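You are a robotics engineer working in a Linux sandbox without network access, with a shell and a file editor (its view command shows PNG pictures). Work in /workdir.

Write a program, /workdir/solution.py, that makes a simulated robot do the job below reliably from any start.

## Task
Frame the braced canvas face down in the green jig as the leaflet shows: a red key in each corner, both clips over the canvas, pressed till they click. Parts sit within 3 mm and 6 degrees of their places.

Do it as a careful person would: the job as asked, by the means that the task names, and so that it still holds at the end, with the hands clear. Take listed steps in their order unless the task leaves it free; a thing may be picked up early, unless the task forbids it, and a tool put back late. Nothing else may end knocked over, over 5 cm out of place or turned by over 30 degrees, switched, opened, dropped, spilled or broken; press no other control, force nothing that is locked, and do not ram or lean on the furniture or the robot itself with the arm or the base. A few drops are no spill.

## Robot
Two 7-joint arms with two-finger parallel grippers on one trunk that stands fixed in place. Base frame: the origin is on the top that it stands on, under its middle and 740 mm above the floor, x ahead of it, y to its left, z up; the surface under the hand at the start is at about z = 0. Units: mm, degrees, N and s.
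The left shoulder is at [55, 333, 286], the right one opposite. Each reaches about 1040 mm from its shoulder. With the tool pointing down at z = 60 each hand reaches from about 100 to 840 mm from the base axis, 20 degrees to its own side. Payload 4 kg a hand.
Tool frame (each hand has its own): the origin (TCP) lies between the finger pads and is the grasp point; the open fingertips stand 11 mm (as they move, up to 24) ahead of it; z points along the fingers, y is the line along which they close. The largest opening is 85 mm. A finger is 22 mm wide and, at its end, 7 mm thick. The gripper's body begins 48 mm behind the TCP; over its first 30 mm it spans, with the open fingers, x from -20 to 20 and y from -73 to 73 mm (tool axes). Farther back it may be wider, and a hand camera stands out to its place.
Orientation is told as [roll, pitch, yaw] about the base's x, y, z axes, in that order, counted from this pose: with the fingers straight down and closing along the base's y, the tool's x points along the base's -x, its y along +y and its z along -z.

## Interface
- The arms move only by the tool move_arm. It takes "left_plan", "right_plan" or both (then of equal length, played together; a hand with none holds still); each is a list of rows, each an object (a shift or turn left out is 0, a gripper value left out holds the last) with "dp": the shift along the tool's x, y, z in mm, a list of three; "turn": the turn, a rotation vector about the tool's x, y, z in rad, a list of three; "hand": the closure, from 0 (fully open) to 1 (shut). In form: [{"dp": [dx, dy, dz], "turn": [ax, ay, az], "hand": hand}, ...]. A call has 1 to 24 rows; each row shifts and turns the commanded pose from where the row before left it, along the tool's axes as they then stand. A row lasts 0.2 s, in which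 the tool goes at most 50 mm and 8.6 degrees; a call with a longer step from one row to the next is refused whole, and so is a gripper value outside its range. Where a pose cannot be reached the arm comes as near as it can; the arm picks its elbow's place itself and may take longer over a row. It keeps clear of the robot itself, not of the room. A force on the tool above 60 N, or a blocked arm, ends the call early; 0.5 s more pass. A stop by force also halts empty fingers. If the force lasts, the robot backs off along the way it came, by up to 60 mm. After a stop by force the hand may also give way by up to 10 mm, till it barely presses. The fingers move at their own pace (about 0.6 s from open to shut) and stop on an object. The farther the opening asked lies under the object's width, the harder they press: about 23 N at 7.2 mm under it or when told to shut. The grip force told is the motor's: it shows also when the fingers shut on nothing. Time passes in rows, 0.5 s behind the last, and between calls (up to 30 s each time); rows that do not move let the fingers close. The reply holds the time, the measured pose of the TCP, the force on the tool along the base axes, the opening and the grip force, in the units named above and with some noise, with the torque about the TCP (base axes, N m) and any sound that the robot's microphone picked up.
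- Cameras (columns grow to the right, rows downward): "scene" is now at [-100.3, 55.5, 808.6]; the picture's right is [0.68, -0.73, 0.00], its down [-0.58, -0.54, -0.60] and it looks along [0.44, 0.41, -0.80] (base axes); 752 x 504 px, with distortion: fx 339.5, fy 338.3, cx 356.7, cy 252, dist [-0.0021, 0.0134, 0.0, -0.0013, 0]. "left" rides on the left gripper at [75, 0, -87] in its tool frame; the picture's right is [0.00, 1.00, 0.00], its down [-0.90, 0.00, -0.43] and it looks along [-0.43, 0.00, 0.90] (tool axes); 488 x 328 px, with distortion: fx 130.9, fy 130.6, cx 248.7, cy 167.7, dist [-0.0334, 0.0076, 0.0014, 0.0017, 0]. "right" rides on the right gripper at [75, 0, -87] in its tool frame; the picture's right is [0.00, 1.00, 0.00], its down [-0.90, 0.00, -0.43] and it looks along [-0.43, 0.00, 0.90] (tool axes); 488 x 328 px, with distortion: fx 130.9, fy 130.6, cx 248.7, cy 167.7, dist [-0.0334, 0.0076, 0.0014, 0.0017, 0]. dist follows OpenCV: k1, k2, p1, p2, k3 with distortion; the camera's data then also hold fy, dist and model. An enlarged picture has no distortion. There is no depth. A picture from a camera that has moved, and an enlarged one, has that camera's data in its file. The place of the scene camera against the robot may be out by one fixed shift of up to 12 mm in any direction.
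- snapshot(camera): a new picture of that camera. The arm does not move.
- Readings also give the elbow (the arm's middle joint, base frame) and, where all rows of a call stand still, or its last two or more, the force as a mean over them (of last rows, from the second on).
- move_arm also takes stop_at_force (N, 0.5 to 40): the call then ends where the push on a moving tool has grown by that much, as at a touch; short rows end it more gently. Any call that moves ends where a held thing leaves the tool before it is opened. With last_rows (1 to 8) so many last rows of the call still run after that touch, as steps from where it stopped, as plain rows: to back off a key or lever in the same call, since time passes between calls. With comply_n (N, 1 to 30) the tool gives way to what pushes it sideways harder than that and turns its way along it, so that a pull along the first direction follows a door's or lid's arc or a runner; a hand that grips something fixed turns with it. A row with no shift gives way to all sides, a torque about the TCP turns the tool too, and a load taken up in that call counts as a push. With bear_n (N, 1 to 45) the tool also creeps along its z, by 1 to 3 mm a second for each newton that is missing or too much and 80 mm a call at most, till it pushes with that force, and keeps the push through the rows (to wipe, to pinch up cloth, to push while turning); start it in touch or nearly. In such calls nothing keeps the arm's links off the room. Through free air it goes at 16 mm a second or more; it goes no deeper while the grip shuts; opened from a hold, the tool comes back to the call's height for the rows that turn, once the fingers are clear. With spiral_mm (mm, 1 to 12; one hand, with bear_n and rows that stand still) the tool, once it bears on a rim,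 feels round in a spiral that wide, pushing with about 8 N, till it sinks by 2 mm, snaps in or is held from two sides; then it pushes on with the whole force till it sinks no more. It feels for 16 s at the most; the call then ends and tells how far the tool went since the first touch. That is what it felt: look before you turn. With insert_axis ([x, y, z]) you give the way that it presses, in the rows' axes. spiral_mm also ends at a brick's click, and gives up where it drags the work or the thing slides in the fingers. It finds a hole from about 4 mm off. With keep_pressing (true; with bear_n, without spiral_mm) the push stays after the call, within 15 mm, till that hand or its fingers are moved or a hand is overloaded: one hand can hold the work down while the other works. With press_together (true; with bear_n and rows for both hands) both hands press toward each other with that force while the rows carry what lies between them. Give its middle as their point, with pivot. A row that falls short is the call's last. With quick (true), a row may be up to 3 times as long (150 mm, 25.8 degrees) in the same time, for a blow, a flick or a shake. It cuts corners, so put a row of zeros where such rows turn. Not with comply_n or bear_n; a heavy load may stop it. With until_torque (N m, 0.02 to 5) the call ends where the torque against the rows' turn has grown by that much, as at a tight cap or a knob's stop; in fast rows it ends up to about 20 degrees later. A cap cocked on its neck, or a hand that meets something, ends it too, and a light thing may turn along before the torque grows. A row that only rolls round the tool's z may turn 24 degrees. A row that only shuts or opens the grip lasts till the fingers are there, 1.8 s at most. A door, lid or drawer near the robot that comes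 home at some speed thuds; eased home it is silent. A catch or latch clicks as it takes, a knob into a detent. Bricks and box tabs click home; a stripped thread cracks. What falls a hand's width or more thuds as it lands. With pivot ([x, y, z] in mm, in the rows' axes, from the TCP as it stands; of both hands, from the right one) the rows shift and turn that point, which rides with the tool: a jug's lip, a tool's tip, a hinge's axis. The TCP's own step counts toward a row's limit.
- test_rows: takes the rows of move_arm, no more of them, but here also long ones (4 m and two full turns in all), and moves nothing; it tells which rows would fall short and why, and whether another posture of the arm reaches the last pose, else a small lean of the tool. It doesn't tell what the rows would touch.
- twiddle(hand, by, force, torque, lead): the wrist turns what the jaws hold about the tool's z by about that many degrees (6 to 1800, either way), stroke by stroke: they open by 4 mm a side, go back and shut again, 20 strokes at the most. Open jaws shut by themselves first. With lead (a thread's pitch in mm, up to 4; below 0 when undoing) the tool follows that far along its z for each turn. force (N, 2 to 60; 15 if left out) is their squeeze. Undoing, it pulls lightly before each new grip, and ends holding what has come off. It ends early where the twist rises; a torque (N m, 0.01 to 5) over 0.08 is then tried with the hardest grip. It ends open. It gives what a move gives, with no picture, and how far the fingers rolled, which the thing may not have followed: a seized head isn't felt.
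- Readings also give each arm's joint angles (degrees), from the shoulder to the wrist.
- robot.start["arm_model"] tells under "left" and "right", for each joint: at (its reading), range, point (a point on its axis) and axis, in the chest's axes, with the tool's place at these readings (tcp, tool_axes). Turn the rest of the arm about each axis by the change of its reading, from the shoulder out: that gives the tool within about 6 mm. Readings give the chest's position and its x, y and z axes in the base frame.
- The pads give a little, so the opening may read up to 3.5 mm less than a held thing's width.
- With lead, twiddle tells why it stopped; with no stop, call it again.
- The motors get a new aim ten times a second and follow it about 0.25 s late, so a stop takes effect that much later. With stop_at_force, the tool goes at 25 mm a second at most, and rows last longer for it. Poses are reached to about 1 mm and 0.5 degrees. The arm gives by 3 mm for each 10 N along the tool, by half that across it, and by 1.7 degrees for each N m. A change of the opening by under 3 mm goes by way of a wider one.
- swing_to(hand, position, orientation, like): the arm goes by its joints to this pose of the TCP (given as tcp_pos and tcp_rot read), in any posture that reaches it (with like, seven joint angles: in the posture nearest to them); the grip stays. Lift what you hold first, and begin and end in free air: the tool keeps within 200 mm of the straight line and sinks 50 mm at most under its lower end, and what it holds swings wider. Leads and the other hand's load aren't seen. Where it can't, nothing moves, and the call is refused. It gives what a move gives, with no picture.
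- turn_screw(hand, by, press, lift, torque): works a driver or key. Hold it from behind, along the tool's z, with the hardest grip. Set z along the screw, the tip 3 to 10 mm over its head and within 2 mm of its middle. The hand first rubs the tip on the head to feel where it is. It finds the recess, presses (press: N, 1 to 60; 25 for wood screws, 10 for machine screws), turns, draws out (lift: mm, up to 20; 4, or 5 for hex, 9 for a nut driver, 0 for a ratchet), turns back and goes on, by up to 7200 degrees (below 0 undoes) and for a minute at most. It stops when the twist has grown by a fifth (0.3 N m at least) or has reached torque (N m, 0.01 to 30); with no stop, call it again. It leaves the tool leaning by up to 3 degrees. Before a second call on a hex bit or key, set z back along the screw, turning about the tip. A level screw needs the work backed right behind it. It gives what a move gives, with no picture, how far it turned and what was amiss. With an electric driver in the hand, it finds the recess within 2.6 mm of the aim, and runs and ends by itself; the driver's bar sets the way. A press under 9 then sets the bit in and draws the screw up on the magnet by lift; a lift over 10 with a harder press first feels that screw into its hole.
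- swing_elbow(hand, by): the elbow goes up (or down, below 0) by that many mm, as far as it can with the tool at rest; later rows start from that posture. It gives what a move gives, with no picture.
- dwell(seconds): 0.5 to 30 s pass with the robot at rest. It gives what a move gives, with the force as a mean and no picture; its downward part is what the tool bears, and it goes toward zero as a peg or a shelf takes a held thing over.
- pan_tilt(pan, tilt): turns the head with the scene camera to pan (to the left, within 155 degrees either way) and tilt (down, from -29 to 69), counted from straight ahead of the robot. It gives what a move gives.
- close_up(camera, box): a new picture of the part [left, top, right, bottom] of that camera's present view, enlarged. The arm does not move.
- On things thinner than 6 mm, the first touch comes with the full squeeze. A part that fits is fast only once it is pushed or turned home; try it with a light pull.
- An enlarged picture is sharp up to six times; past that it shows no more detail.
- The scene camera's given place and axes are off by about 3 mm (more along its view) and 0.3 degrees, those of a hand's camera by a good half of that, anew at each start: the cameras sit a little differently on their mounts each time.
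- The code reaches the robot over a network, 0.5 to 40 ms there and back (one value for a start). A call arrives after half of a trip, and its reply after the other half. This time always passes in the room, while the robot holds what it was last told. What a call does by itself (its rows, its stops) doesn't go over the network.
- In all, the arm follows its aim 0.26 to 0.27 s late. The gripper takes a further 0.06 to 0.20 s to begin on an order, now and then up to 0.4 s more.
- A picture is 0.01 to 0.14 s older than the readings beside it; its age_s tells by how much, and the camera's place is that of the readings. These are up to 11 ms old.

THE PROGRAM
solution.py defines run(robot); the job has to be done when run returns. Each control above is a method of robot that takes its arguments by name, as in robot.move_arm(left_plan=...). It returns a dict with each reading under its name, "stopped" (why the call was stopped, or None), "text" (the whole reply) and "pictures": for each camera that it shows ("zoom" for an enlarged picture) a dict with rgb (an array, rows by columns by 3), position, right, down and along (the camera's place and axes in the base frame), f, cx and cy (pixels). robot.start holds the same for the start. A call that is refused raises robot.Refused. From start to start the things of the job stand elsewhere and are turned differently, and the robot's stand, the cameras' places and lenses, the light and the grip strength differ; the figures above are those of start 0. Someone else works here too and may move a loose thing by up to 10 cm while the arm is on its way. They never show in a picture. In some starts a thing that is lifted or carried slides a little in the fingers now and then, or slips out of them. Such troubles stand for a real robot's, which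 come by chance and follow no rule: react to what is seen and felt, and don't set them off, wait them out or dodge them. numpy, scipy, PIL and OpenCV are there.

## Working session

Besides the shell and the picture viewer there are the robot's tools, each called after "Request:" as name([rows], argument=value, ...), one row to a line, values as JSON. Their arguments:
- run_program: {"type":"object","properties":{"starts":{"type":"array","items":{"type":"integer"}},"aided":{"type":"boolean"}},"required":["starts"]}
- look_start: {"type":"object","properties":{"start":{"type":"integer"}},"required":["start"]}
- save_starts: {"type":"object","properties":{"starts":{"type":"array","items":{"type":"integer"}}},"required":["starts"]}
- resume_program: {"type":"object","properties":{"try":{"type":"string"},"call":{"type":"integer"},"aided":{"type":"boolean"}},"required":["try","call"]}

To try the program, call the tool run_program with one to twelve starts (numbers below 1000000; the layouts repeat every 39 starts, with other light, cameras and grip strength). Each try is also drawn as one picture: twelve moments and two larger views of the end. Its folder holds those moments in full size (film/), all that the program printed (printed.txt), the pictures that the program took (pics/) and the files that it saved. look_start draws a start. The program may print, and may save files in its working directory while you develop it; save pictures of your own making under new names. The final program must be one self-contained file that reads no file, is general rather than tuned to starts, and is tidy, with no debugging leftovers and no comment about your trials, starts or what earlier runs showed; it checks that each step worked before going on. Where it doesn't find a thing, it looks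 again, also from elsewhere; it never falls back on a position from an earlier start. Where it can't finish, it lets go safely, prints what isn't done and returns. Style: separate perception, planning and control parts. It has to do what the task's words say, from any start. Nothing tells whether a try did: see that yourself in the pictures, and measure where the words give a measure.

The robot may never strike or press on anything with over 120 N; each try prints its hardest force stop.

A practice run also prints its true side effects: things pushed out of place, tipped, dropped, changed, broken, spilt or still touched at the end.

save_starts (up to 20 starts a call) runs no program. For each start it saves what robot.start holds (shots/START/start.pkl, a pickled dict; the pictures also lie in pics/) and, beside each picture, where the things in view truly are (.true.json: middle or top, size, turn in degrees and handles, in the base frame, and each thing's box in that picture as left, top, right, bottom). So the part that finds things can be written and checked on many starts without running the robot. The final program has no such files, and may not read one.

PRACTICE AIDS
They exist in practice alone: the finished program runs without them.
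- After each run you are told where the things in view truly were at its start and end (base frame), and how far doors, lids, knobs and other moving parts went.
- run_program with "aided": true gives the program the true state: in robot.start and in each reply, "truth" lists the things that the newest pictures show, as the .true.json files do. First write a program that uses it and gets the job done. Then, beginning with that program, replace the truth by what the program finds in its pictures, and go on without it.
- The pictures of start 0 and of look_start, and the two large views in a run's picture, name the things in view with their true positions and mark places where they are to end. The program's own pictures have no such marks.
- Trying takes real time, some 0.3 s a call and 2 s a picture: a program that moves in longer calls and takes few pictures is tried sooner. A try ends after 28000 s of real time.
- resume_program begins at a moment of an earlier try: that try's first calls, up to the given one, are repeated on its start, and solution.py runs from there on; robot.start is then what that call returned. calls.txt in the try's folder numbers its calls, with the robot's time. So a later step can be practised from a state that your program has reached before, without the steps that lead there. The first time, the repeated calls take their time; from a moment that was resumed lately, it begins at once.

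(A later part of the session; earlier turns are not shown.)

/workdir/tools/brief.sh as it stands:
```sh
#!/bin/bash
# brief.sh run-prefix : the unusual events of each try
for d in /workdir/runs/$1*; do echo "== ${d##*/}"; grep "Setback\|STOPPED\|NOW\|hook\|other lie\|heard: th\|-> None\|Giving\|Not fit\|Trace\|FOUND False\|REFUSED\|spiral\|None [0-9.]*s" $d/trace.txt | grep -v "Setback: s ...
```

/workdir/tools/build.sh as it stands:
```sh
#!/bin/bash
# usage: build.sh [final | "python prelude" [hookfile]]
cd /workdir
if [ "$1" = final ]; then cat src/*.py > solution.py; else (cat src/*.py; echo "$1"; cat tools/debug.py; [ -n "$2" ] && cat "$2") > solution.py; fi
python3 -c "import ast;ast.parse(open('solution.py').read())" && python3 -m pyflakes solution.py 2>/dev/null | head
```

Request:
run_program(starts=[342,343,344,345,346,347,348,349,350,360,361,362], aided=true)

```text
start 342: the program ran to its end; ended at 423 s after 315 calls; force stops 0; side effects: none; picture: runs/052_start342/film.png
truly, at the start (base frame, mm): long frame moulding middle [219.0, 113.0, 15.0], turned 3.0 degrees; butterfly key middle [305.0, 441.0, 8.0], turned -115.0 degrees; short frame moulding middle [279.0, -294.0, 11.0], turned -12.0 degrees; butterfly key middle [356.0, 256.0, 8.0], turned -49.0 degrees; long frame moulding middle [300.0, 183.0, 15.0], turned 0.0 degrees; butterfly key middle [182.0, 328.0, 8.0], turned -27.0 degrees; short frame moulding middle [292.0, -416.0, 11.0], turned 177.0 degrees; butterfly key middle [133.0, 260.0, 8.0], turned 169.0 degrees; braced canvas middle [281.0, -521.0, 8.0], turned 1.0 degrees; canvas clip middle [192.0, 238.0, 8.0], turned 112.0 degrees; canvas clip middle [429.0, 392.0, 8.0], turned -151.0 degrees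; picture frame leaflet middle [564.0, 30.0, 133.0], turned -89.0 degrees
truly, at the end (base frame, mm): long frame moulding middle [374.0, -100.0, 27.0], turned 90.0 degrees; butterfly key middle [214.0, -207.0, 26.0], turned -42.0 degrees; short frame moulding middle [296.0, -204.0, 23.0], turned 0.0 degrees; butterfly key middle [377.0, 7.0, 26.0], turned -45.0 degrees; long frame moulding middle [217.0, -101.0, 27.0], turned -90.0 degrees; butterfly key middle [213.0, 7.0, 26.0], turned 45.0 degrees; short frame moulding middle [296.0, 4.0, 23.0], turned 180.0 degrees; butterfly key middle [377.0, -207.0, 26.0], turned 45.0 degrees; braced canvas middle [294.0, -100.0, 26.0], turned 90.0 degrees; canvas clip middle [363.0, -100.0, 42.0], turned 90.0 degrees; canvas clip middle [228.0, -100.0, 42.0], turned -89.0 degrees
[ 422|313] The frame is finished.
[ 424|315] END verdict worst 1.6 mm 2.8 deg dz 0.5 not there or unseen: []
[ 424|315] END real 757 cpu 28 pics 135 fitted 11

start 343: the program ran to its end; ended at 449 s after 331 calls; force stops 0; side effects: none; picture: runs/052_start343/film.png
truly, at the start (base frame, mm): long frame moulding middle [297.0, 100.0, 15.0], turned 1.0 degrees; butterfly key middle [323.0, 332.0, 8.0], turned 121.0 degrees; short frame moulding middle [300.0, -311.0, 11.0], turned -176.0 degrees; butterfly key middle [203.0, 295.0, 8.0], turned 133.0 degrees; long frame moulding middle [276.0, 200.0, 15.0], turned 2.0 degrees; butterfly key middle [340.0, 289.0, 8.0], turned 127.0 degrees; short frame moulding middle [345.0, -387.0, 11.0], turned 175.0 degrees; butterfly key middle [161.0, 45.0, 8.0], turned -172.0 degrees; braced canvas middle [345.0, -516.0, 8.0], turned -174.0 degrees; canvas clip middle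 [111.0, 185.0, 8.0], turned 105.0 degrees; canvas clip middle [244.0, 443.0, 8.0], turned 53.0 degrees; picture frame leaflet middle [572.0, 32.0, 133.0], turned -87.0 degrees
truly, at the end (base frame, mm): long frame moulding middle [216.0, -100.0, 27.0], turned -90.0 degrees; butterfly key middle [377.0, 7.0, 26.0], turned 135.0 degrees; short frame moulding middle [295.0, 4.0, 23.0], turned 180.0 degrees; butterfly key middle [377.0, -207.0, 26.0], turned 44.0 degrees; long frame moulding middle [374.0, -100.0, 27.0], turned 90.0 degrees; butterfly key middle [213.0, 7.0, 26.0], turned 45.0 degrees; short frame moulding middle [294.0, -204.0, 23.0], turned 0.0 degrees; butterfly key middle [212.0, -207.0, 26.0], turned 135.0 degrees; braced canvas middle [295.0, -99.0, 26.0], turned -90.0 degrees; canvas clip middle [363.0, -100.0, 42.0], turned 90.0 degrees; canvas clip middle [227.0, -100.0, 42.0], turned -90.0 degrees
[ 448|329] The frame is finished.
[ 449|331] END verdict worst 1.4 mm 0.8 deg dz 0.5 not there or unseen: []
[ 449|331] END real 774 cpu 31 pics 133 fitted 11

start 344: the program ran to its end; ended at 404 s after 308 calls; force stops 0; side effects: none; picture: runs/052_start344/film.png
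truly, at the start (base frame, mm): long frame moulding middle [317.0, 175.0, 15.0], turned 0.0 degrees; butterfly key middle [254.0, 306.0, 8.0], turned -38.0 degrees; short frame moulding middle [200.0, -253.0, 11.0], turned 179.0 degrees; butterfly key middle [423.0, 421.0, 8.0], turned -92.0 degrees; long frame moulding middle [310.0, 247.0, 15.0], turned -2.0 degrees; butterfly key middle [207.0, 321.0, 8.0], turned -119.0 degrees; short frame moulding middle [292.0, -326.0, 11.0], turned -180.0 degrees; butterfly key middle [54.0, 148.0, 8.0], turned 61.0 degrees; braced canvas middle [246.0, -475.0, 8.0], turned -3.0 degrees; canvas clip middle [336.0, 351.0, 8.0], turned -141.0 degrees; canvas clip middle [343.0, 124.0, 8.0], turned -91.0 degrees; picture frame leaflet middle [589.0, -22.0, 133.0], turned -82.0 degrees
truly, at the end (base frame, mm): long frame moulding middle [217.0, -51.0, 27.0], turned -90.0 degrees; butterfly key middle [377.0, -158.0, 26.0], turned -136.0 degrees; short frame moulding middle [296.0, 54.0, 23.0], turned 180.0 degrees; butterfly key middle [377.0, 57.0, 26.0], turned 135.0 degrees; long frame moulding middle [374.0, -51.0, 27.0], turned 90.0 degrees; butterfly key middle [213.0, -158.0, 26.0], turned -45.0 degrees; short frame moulding middle [295.0, -154.0, 23.0], turned 0.0 degrees; butterfly key middle [214.0, 56.0, 26.0], turned 45.0 degrees; braced canvas middle [296.0, -50.0, 26.0], turned 90.0 degrees; canvas clip middle [363.0, -51.0, 42.0], turned 90.0 degrees; canvas clip middle [228.0, -51.0, 42.0], turned -90.0 degrees
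[ 402|306] The frame is finished.
[ 404|308] END verdict worst 1.2 mm 1.0 deg dz 0.5 not there or unseen: []
[ 404|308] END real 719 cpu 29 pics 130 fitted 11

start 345: the program ran to its end; ended at 548 s after 364 calls; force stops 0; side effects: none; picture: runs/052_start345/film.png
truly, at the start (base frame, mm): long frame moulding middle [190.0, 554.0, 15.0], turned -178.0 degrees; butterfly key middle [257.0, 659.0, 8.0], turned 90.0 degrees; short frame moulding middle [389.0, 310.0, 11.0], turned -90.0 degrees; butterfly key middle [148.0, 612.0, 8.0], turned -52.0 degrees; long frame moulding middle [119.0, 780.0, 15.0], turned 8.0 degrees; butterfly key middle [386.0, 514.0, 8.0], turned -117.0 degrees; short frame moulding middle [210.0, 107.0, 11.0], turned 168.0 degrees; butterfly key middle [353.0, 665.0, 8.0], turned 163.0 degrees; braced canvas middle [244.0, -48.0, 8.0], turned 173.0 degrees; canvas clip middle [125.0, 872.0, 8.0], turned 65.0 degrees; canvas clip middle [26.0, 599.0, 8.0], turned -169.0 degrees
truly, at the end (base frame, mm): long frame moulding middle [324.0, 350.0, 27.0], turned 90.0 degrees; butterfly key middle [163.0, 458.0, 26.0], turned 44.0 degrees; short frame moulding middle [245.0, 247.0, 23.0], turned 0.0 degrees; butterfly key middle [327.0, 243.0, 26.0], turned -136.0 degrees; long frame moulding middle [166.0, 351.0, 27.0], turned -90.0 degrees; butterfly key middle [163.0, 244.0, 26.0], turned 135.0 degrees; short frame moulding middle [245.0, 454.0, 23.0], turned 180.0 degrees; butterfly key middle [328.0, 457.0, 26.0], turned 135.0 degrees; braced canvas middle [245.0, 351.0, 26.0], turned -90.0 degrees; canvas clip middle [177.0, 351.0, 42.0], turned -91.0 degrees; canvas clip middle [313.0,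 349.0, 42.0], turned 90.0 degrees
[ 546|362] The frame is finished.
[ 548|364] END verdict worst 1.8 mm 0.9 deg dz 0.5 not there or unseen: []
[ 548|364] END real 909 cpu 47 pics 151 fitted 11

start 346: the program ran to its end; ended at 520 s after 356 calls; force stops 0; side effects: none; picture: runs/052_start346/film.png
truly, at the start (base frame, mm): long frame moulding middle [280.0, 159.0, 15.0], turned -1.0 degrees; butterfly key middle [444.0, 348.0, 8.0], turned -132.0 degrees; short frame moulding middle [289.0, -251.0, 11.0], turned 174.0 degrees; butterfly key middle [136.0, 267.0, 8.0], turned -47.0 degrees; long frame moulding middle [306.0, 284.0, 15.0], turned 178.0 degrees; butterfly key middle [275.0, 110.0, 8.0], turned -81.0 degrees; short frame moulding middle [258.0, -331.0, 11.0], turned -178.0 degrees; butterfly key middle [131.0, 188.0, 8.0], turned -101.0 degrees; braced canvas middle [338.0, -459.0, 8.0], turned -18.0 degrees; canvas clip middle [227.0, 369.0, 8.0], turned -129.0 degrees; canvas clip middle [296.0, 493.0, 8.0], turned 151.0 degrees; picture frame leaflet middle [522.0, -99.0, 133.0], turned -95.0 degrees
truly, at the end (base frame, mm): long frame moulding middle [216.0, -50.0, 27.0], turned -90.0 degrees; butterfly key middle [377.0, 56.0, 26.0], turned 135.0 degrees; short frame moulding middle [295.0, 53.0, 23.0], turned 180.0 degrees; butterfly key middle [377.0, -158.0, 26.0], turned -135.0 degrees; long frame moulding middle [374.0, -51.0, 27.0], turned 90.0 degrees; butterfly key middle [213.0, -158.0, 26.0], turned -45.0 degrees; short frame moulding middle [295.0, -155.0, 23.0], turned 0.0 degrees; butterfly key middle [213.0, 57.0, 26.0], turned -135.0 degrees; braced canvas middle [295.0, -51.0,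 26.0], turned 90.0 degrees; canvas clip middle [227.0, -50.0, 42.0], turned -91.0 degrees; canvas clip middle [363.0, -51.0, 42.0], turned 90.0 degrees
[ 519|354] The frame is finished.
[ 520|356] END verdict worst 1.4 mm 0.9 deg dz 0.5 not there or unseen: []
[ 520|356] END real 883 cpu 84 pics 153 fitted 11

start 347: the program ran to its end; ended at 448 s after 318 calls; force stops 0; side effects: none; picture: runs/052_start347/film.png
truly, at the start (base frame, mm): long frame moulding middle [176.0, 103.0, 15.0], turned -175.0 degrees; butterfly key middle [481.0, 320.0, 8.0], turned -41.0 degrees; short frame moulding middle [109.0, -160.0, 11.0], turned 92.0 degrees; butterfly key middle [252.0, 320.0, 8.0], turned -73.0 degrees; long frame moulding middle [304.0, 227.0, 15.0], turned 2.0 degrees; butterfly key middle [362.0, 390.0, 8.0], turned -18.0 degrees; short frame moulding middle [280.0, -339.0, 11.0], turned -177.0 degrees; butterfly key middle [231.0, 366.0, 8.0], turned 100.0 degrees; braced canvas middle [190.0, -510.0, 8.0], turned -11.0 degrees; canvas clip middle [31.0, 188.0, 8.0], turned 108.0 degrees; canvas clip middle [127.0, 272.0, 8.0], turned -13.0 degrees; picture frame leaflet middle [585.0, 11.0, 133.0], turned -84.0 degrees
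truly, at the end (base frame, mm): long frame moulding middle [374.0, -101.0, 27.0], turned 90.0 degrees; butterfly key middle [377.0, 7.0, 26.0], turned -45.0 degrees; short frame moulding middle [295.0, 4.0, 23.0], turned -180.0 degrees; butterfly key middle [377.0, -208.0, 26.0], turned -136.0 degrees; long frame moulding middle [217.0, -99.0, 27.0], turned -90.0 degrees; butterfly key middle [213.0, 7.0, 26.0], turned -135.0 degrees; short frame moulding middle [295.0, -204.0, 23.0], turned 0.0 degrees; butterfly key middle [214.0, -207.0, 26.0], turned 135.0 degrees; braced canvas middle [295.0, -101.0, 26.0], turned 90.0 degrees; canvas clip middle [363.0, -101.0, 42.0], turned 90.0 degrees; canvas clip middle [228.0, -99.0, 42.0], turned -90.0 degrees
[ 446|316] The frame is finished.
[ 448|318] END verdict worst 1.1 mm 0.9 deg dz 0.5 not there or unseen: []
[ 448|318] END real 796 cpu 29 pics 132 fitted 11

start 348: the program ran to its end; ended at 448 s after 330 calls; force stops 0; side effects: none; picture: runs/052_start348/film.png
truly, at the start (base frame, mm): long frame moulding middle [261.0, 166.0, 15.0], turned 3.0 degrees; butterfly key middle [98.0, 35.0, 8.0], turned 83.0 degrees; short frame moulding middle [308.0, -256.0, 11.0], turned -169.0 degrees; butterfly key middle [27.0, 174.0, 8.0], turned -105.0 degrees; long frame moulding middle [250.0, 233.0, 15.0], turned 0.0 degrees; butterfly key middle [168.0, 335.0, 8.0], turned 36.0 degrees; short frame moulding middle [342.0, -358.0, 11.0], turned -174.0 degrees; butterfly key middle [216.0, 332.0, 8.0], turned -11.0 degrees; braced canvas middle [251.0, -477.0, 8.0], turned 3.0 degrees; canvas clip middle [-27.0, 299.0, 8.0], turned -99.0 degrees; canvas clip middle [267.0, 338.0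, 8.0], turned -157.0 degrees; picture frame leaflet middle [536.0, 27.0, 133.0], turned -79.0 degrees
truly, at the end (base frame, mm): long frame moulding middle [166.0, -51.0, 27.0], turned -90.0 degrees; butterfly key middle [163.0, 56.0, 26.0], turned 44.0 degrees; short frame moulding middle [244.0, -155.0, 23.0], turned 0.0 degrees; butterfly key middle [326.0, -158.0, 26.0], turned -137.0 degrees; long frame moulding middle [323.0, -51.0, 27.0], turned 90.0 degrees; butterfly key middle [162.0, -158.0, 26.0], turned 135.0 degrees; short frame moulding middle [244.0, 53.0, 23.0], turned -180.0 degrees; butterfly key middle [326.0, 56.0, 26.0], turned -45.0 degrees; braced canvas middle [244.0, -51.0, 26.0], turned 90.0 degrees; canvas clip middle [312.0, -51.0, 42.0], turned 90.0 degrees; canvas clip middle [177.0, -51.0, 42.0], turned -91.0 degrees
[ 447|328] The frame is finished.
[ 448|330] END verdict worst 1.4 mm 1.8 deg dz 0.5 not there or unseen: []
[ 448|330] END real 792 cpu 31 pics 136 fitted 11

start 349: the program ran to its end; ended at 490 s after 340 calls; force stops 0; side effects: none; picture: runs/052_start349/film.png
truly, at the start (base frame, mm): long frame moulding middle [222.0, 96.0, 15.0], turned -10.0 degrees; butterfly key middle [180.0, 252.0, 8.0], turned -16.0 degrees; short frame moulding middle [303.0, -291.0, 11.0], turned 168.0 degrees; butterfly key middle [397.0, 68.0, 8.0], turned -133.0 degrees; long frame moulding middle [266.0, 191.0, 15.0], turned -5.0 degrees; short frame moulding middle [379.0, -371.0, 11.0], turned 178.0 degrees; butterfly key middle [243.0, 283.0, 8.0], turned 74.0 degrees; braced canvas middle [197.0, -497.0, 8.0], turned -9.0 degrees; canvas clip middle [395.0, 323.0, 8.0], turned 135.0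 degrees; canvas clip middle [189.0, 353.0, 8.0], turned 56.0 degrees; picture frame leaflet middle [594.0, -6.0, 133.0], turned -92.0 degrees; grooved post middle [264.0, -769.0, 79.0], turned 180.0 degrees; square pot rim middle [230.0, -663.0, 9.0], turned -90.0 degrees
truly, at the end (base frame, mm): long frame moulding middle [217.0, -99.0, 27.0], turned -90.0 degrees; butterfly key middle [377.0, 7.0, 26.0], turned -45.0 degrees; short frame moulding middle [295.0, 4.0, 23.0], turned 180.0 degrees; butterfly key middle [376.0, -207.0, 26.0], turned -136.0 degrees; long frame moulding middle [374.0, -100.0, 27.0], turned 90.0 degrees; butterfly key middle [212.0, -206.0, 26.0], turned 135.0 degrees; short frame moulding middle [294.0, -203.0, 23.0], turned 0.0 degrees; butterfly key middle [214.0, 8.0, 26.0], turned 45.0 degrees; braced canvas middle [295.0, -99.0, 26.0], turned 90.0 degrees; canvas clip middle [228.0, -99.0, 42.0], turned -89.0 degrees; canvas clip middle [363.0, -100.0, 42.0], turned 90.0 degrees
[ 489|338] The frame is finished.
[ 490|340] END verdict worst 1.4 mm 1.2 deg dz 0.5 not there or unseen: []
[ 490|340] END real 832 cpu 32 pics 134 fitted 11

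start 350: the program ran to its end; ended at 462 s after 345 calls; force stops 0; side effects: none; picture: runs/052_start350/film.png
truly, at the start (base frame, mm): long frame moulding middle [296.0, 709.0, 15.0], turned -2.0 degrees; short frame moulding middle [376.0, 318.0, 11.0], turned 179.0 degrees; butterfly key middle [395.0, 862.0, 8.0], turned 164.0 degrees; long frame moulding middle [224.0, 821.0, 15.0], turned 6.0 degrees; butterfly key middle [248.0, 926.0, 8.0], turned 116.0 degrees; short frame moulding middle [195.0, 213.0, 11.0], turned -176.0 degrees; butterfly key middle [463.0, 813.0, 8.0], turned -152.0 degrees; braced canvas middle [157.0, 74.0, 8.0], turned -177.0 degrees; canvas clip middle [166.0, 942.0, 8.0], turned -12.0 degrees; canvas clip middle [115.0, 591.0, 8.0], turned -7.0 degrees; grooved post middle [264.0, -169.0, 79.0], turned 180.0 degrees; square pot rim middle [230.0, -63.0, 9.0], turned -90.0 degrees; grooved post middle [206.0, -169.0, 79.0], turned 180.0 degrees; grooved post middle [264.0, -227.0, 79.0], turned 180.0 degrees; grooved post middle [206.0, -227.0, 79.0], turned 180.0 degrees; post block middle [235.0, -198.0, 12.0], turned -90.0 degrees
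truly, at the end (base frame, mm): long frame moulding middle [374.0, 500.0, 27.0], turned 90.0 degrees; butterfly key middle [214.0, 393.0, 26.0], turned -45.0 degrees; short frame moulding middle [296.0, 604.0, 23.0], turned 180.0 degrees; butterfly key middle [214.0, 608.0, 26.0], turned -136.0 degrees; long frame moulding middle [217.0, 501.0, 27.0], turned -90.0 degrees; butterfly key middle [378.0, 392.0, 26.0], turned 45.0 degrees; short frame moulding middle [296.0, 396.0, 23.0], turned 0.0 degrees; butterfly key middle [378.0, 607.0, 26.0], turned 135.0 degrees; braced canvas middle [296.0, 500.0, 26.0], turned -90.0 degrees; canvas clip middle [363.0, 500.0, 42.0], turned 90.0 degrees; canvas clip middle [228.0, 501.0, 42.0], turned -90.0 degrees
[ 460|343] The frame is finished.
[ 462|345] END verdict worst 1.5 mm 1.0 deg dz 0.5 not there or unseen: []
[ 462|345] END real 821 cpu 46 pics 149 fitted 11

start 360: the program ran to its end; ended at 446 s after 319 calls; force stops 0; side effects: none; picture: runs/052_start360/film.png
truly, at the start (base frame, mm): long frame moulding middle [194.0, 81.0, 15.0], turned 7.0 degrees; butterfly key middle [404.0, 71.0, 8.0], turned 176.0 degrees; short frame moulding middle [306.0, -280.0, 11.0], turned -4.0 degrees; butterfly key middle [94.0, 181.0, 8.0], turned 6.0 degrees; long frame moulding middle [282.0, 167.0, 15.0], turned -1.0 degrees; butterfly key middle [455.0, 253.0, 8.0], turned 57.0 degrees; short frame moulding middle [266.0, -382.0, 11.0], turned -180.0 degrees; butterfly key middle [415.0, 309.0, 8.0], turned 83.0 degrees; braced canvas middle [293.0, -506.0, 8.0], turned 173.0 degrees; canvas clip middle [-9.0, 137.0, 8.0], turned 88.0 degrees; canvas clip middle [241.0, 268.0,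 8.0], turned -54.0 degrees; picture frame leaflet middle [565.0, -26.0, 133.0], turned -89.0 degrees; grooved post middle [264.0, -769.0, 79.0], turned 180.0 degrees; square pot rim middle [230.0, -663.0, 9.0], turned -90.0 degrees; grooved post middle [264.0, -827.0, 79.0], turned 180.0 degrees; grooved post middle [206.0, -769.0, 79.0], turned 180.0 degrees
truly, at the end (base frame, mm): long frame moulding middle [374.0, -101.0, 27.0], turned 90.0 degrees; butterfly key middle [214.0, 7.0, 26.0], turned -134.0 degrees; short frame moulding middle [296.0, -204.0, 23.0], turned 0.0 degrees; butterfly key middle [377.0, 7.0, 26.0], turned -46.0 degrees; long frame moulding middle [217.0, -101.0, 27.0], turned -90.0 degrees; butterfly key middle [214.0, -208.0, 26.0], turned -45.0 degrees; short frame moulding middle [296.0, 4.0, 23.0], turned 180.0 degrees; butterfly key middle [377.0, -208.0, 26.0], turned 45.0 degrees; braced canvas middle [295.0, -100.0, 26.0], turned -90.0 degrees; canvas clip middle [363.0, -101.0, 42.0], turned 90.0 degrees; canvas clip middle [228.0, -101.0, 42.0], turned -90.0 degrees
[ 445|317] The frame is finished.
[ 446|319] END verdict worst 1.0 mm 1.0 deg dz 0.5 not there or unseen: []
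[ 446|319] END real 781 cpu 46 pics 138 fitted 11

start 361: the program ran to its end; ended at 500 s after 342 calls; force stops 0; side effects: none; picture: runs/052_start361/film.png
truly, at the start (base frame, mm): long frame moulding middle [302.0, 275.0, 15.0], turned 1.0 degrees; butterfly key middle [289.0, 159.0, 8.0], turned -154.0 degrees; short frame moulding middle [178.0, -218.0, 11.0], turned 177.0 degrees; butterfly key middle [345.0, 355.0, 8.0], turned 171.0 degrees; long frame moulding middle [340.0, 528.0, 15.0], turned -167.0 degrees; butterfly key middle [177.0, 184.0, 8.0], turned -161.0 degrees; short frame moulding middle [245.0, -293.0, 11.0], turned -176.0 degrees; butterfly key middle [495.0, 332.0, 8.0], turned -64.0 degrees; braced canvas middle [254.0, -408.0, 8.0], turned -176.0 degrees; canvas clip middle [226.0, 349.0, 8.0], turned 170.0 degrees; canvas clip middle [281.0, 365.0, 8.0], turned 15.0 degrees; picture frame leaflet middle [585.0, 46.0, 133.0], turned -101.0 degrees
truly, at the end (base frame, mm): long frame moulding middle [216.0, -1.0, 27.0], turned -90.0 degrees; butterfly key middle [213.0, -107.0, 26.0], turned 135.0 degrees; short frame moulding middle [295.0, 104.0, 23.0], turned 180.0 degrees; butterfly key middle [377.0, 107.0, 26.0], turned 136.0 degrees; long frame moulding middle [374.0, 0.0, 27.0], turned 90.0 degrees; butterfly key middle [214.0, 107.0, 26.0], turned -135.0 degrees; short frame moulding middle [295.0, -104.0, 23.0], turned 0.0 degrees; butterfly key middle [377.0, -108.0, 26.0], turned -135.0 degrees; braced canvas middle [295.0, 0.0, 26.0], turned -90.0 degrees; canvas clip middle [363.0, 0.0, 42.0], turned 90.0 degrees; canvas clip middle [227.0, 0.0, 42.0], turned -89.0 degrees
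[ 499|340] The frame is finished.
[ 500|342] END verdict worst 1.2 mm 1.0 deg dz 0.5 not there or unseen: []
[ 500|342] END real 856 cpu 42 pics 139 fitted 11

start 362: the program ran to its end; ended at 440 s after 318 calls; force stops 0; side effects: none; picture: runs/052_start362/film.png
truly, at the start (base frame, mm): long frame moulding middle [301.0, 105.0, 15.0], turned 173.0 degrees; butterfly key middle [214.0, 377.0, 8.0], turned -57.0 degrees; short frame moulding middle [267.0, -277.0, 11.0], turned 179.0 degrees; butterfly key middle [96.0, 128.0, 8.0], turned 114.0 degrees; long frame moulding middle [324.0, 231.0, 15.0], turned -12.0 degrees; butterfly key middle [440.0, -10.0, 8.0], turned -115.0 degrees; short frame moulding middle [265.0, -345.0, 11.0], turned -180.0 degrees; butterfly key middle [352.0, 330.0, 8.0], turned 131.0 degrees; braced canvas middle [325.0, -510.0, 8.0], turned 173.0 degrees; canvas clip middle [259.0, 434.0, 8.0], turned -72.0 degrees; canvas clip middle [161.0, 343.0, 8.0], turned 135.0 degrees; picture frame leaflet middle [579.0, 5.0, 133.0], turned -95.0 degrees
truly, at the end (base frame, mm): long frame moulding middle [374.0, -99.0, 27.0], turned 90.0 degrees; butterfly key middle [214.0, -208.0, 26.0], turned -45.0 degrees; short frame moulding middle [296.0, -204.0, 23.0], turned 0.0 degrees; butterfly key middle [214.0, 7.0, 26.0], turned 45.0 degrees; long frame moulding middle [217.0, -100.0, 27.0], turned -90.0 degrees; butterfly key middle [377.0, -207.0, 26.0], turned -134.0 degrees; short frame moulding middle [296.0, 4.0, 23.0], turned -180.0 degrees; butterfly key middle [378.0, 8.0, 26.0], turned 135.0 degrees; braced canvas middle [295.0, -99.0, 26.0], turned -90.0 degrees; canvas clip middle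 [228.0, -100.0, 42.0], turned -92.0 degrees; canvas clip middle [363.0, -100.0, 42.0], turned 91.0 degrees
[ 439|316] The frame is finished.
[ 440|318] END verdict worst 1.6 mm 2.2 deg dz 0.5 not there or unseen: []
[ 440|318] END real 760 cpu 31 pics 126 fitted 11
```

```bash
cd /workdir; tools/brief.sh 052; diff -r src /tmp/src_050
```

```text
== 052_start342
== 052_start343
[ 245|183] Setback: the fingers closed to 0 mm at a key
[ 248|186] Setback: a key is not where it was seen
[ 248|189] PLAN key1 right (373 348 0|30.5) -> None (82 -194 20|180 t72) lean -12 gc 0.7
[ 278|210] PLAN key right (162 44 0|7.0) -> None (363 124 0|-45.2) lean 12 gc 7.2
== 052_start344
== 052_start345
[ 259|190] PLAN key left (387 513 0|62.8) -> None (393 9 0|-0.1) lean 0 gc 2.5
[ 276|199] STOPPED swing_to stopped (left hand): the held thing left the tool [array([393.8,  13.7, 103.4])]
[ 276|199]     heard: thud
[ 296|218] PLAN key1 right (478 160 0|-73.9) -> None (553 89 20|-45 t72) lean -12 gc 0.7
[ 316|230] PLAN key1 right (478 160 0|-73.9) -> None (553 89 20|-45 t72) lean -12 gc 0.7
[ 345|239] STOPPED swing_to stopped (right hand): the held thing left the tool [array([535.6, 107.8,  90.6])]
[ 345|239]     heard: thud
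[ 457|313] PLAN clip left (136 867 0|64.0) -> None (393 9 0|-90.1) lean -12 gc 1.7
== 052_start346
[  44| 39] Setback: the fingers closed to 0 mm at a long m
[  49| 45] Setback: a long m is not where it was seen
[ 335|232] PLAN key right (275 109 0|-80.5) -> None (363 173 0|-90.1) lean 0 gc 6.5
== 052_start347
== 052_start348
[ 243|177] Setback: the fingers closed to 0 mm at a key
[ 246|180] Setback: a key is not where it was seen
== 052_start349
[ 264|186] PLAN key right (396 66 0|47.5) -> None (363 92 0|44.8) lean 36 gc 8.2
[ 319|220] PLAN key left (124 399 0|-4.3) -> None (443 92 0|-90.2) lean 48 gc 8.2
== 052_start350
[ 153|118] PLAN short m right (196 217 0|-176.3) -> None (359 196 0|180.0) lean 0 gc 0.0
[ 172|130] PLAN short m right (196 217 0|-176.3) -> None (359 196 0|180.0) lean 0 gc 0.0
[ 416|307] Setback: the fingers closed to 0 mm at a clip
[ 419|310] Setback: a clip is not where it was seen
== 052_start360
[  82| 64] Setback: the fingers came down on something at a long m
[  85| 69] Setback: a long m is not where it was seen
== 052_start361
[  80| 62] PLAN long m left (339 530 0|-166.8) -> None (371 498 0|-166.8) lean -12 gc 1.0
[ 106| 78] PLAN long m left (339 530 0|-166.8) -> None (371 498 0|-166.8) lean -12 gc 1.0
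[ 320|227] PLAN key right (288 159 0|26.1) -> None (122 15 0|-45.0) lean 36 gc 7.7
== 052_start362
[ 260|193] PLAN key right (212 376 0|-57.2) -> None (402 92 0|-44.8) lean 12 gc 3.2
diff -r src/35_world.py /tmp/src_050/35_world.py
142,149c142,144
<         """Whether a part could lie at the pose.
< 
<         It may reach in under the robot, and a large one may have pushed small loose ones aside.
<         """
<         return (all(mount.distance(place_of(pose)) > 0 for mount in self.mounts)
<                 and not overlaps(shape, pose, JIG.solids_at(self.jig) + self.leaflet_solids())
<                 and all(part.shape.small and not shape.small and part.place is None
<                         for part in self.crowded_out(shape, pose)))
---
>         """Whether a part could lie at the pose. A large one may have pushed small loose ones aside."""
>         return not overlaps(shape, pose, JIG.solids_at(self.jig) + self.fixtures()) and all(
>             part.shape.small and not shape.small and part.place is None for part in self.crowded_out(shape, pose))
```

```bash
cd /workdir; tools/build.sh final; python3 tools/unused.py; awk 'length>120' solution.py | wc -l; grep -n -i -E "truth|debug|pickle|open\(|trial|earlier run" solution.py; cp solution.py tools/final_053.py; wc -l solution.py
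```

```text
unused ['_']
undefined {'trouble', 'refusal'}
long functions [('identify', 27), ('calibrate', 28), ('search', 27), ('fetch', 28)]
0
3082 solution.py
```

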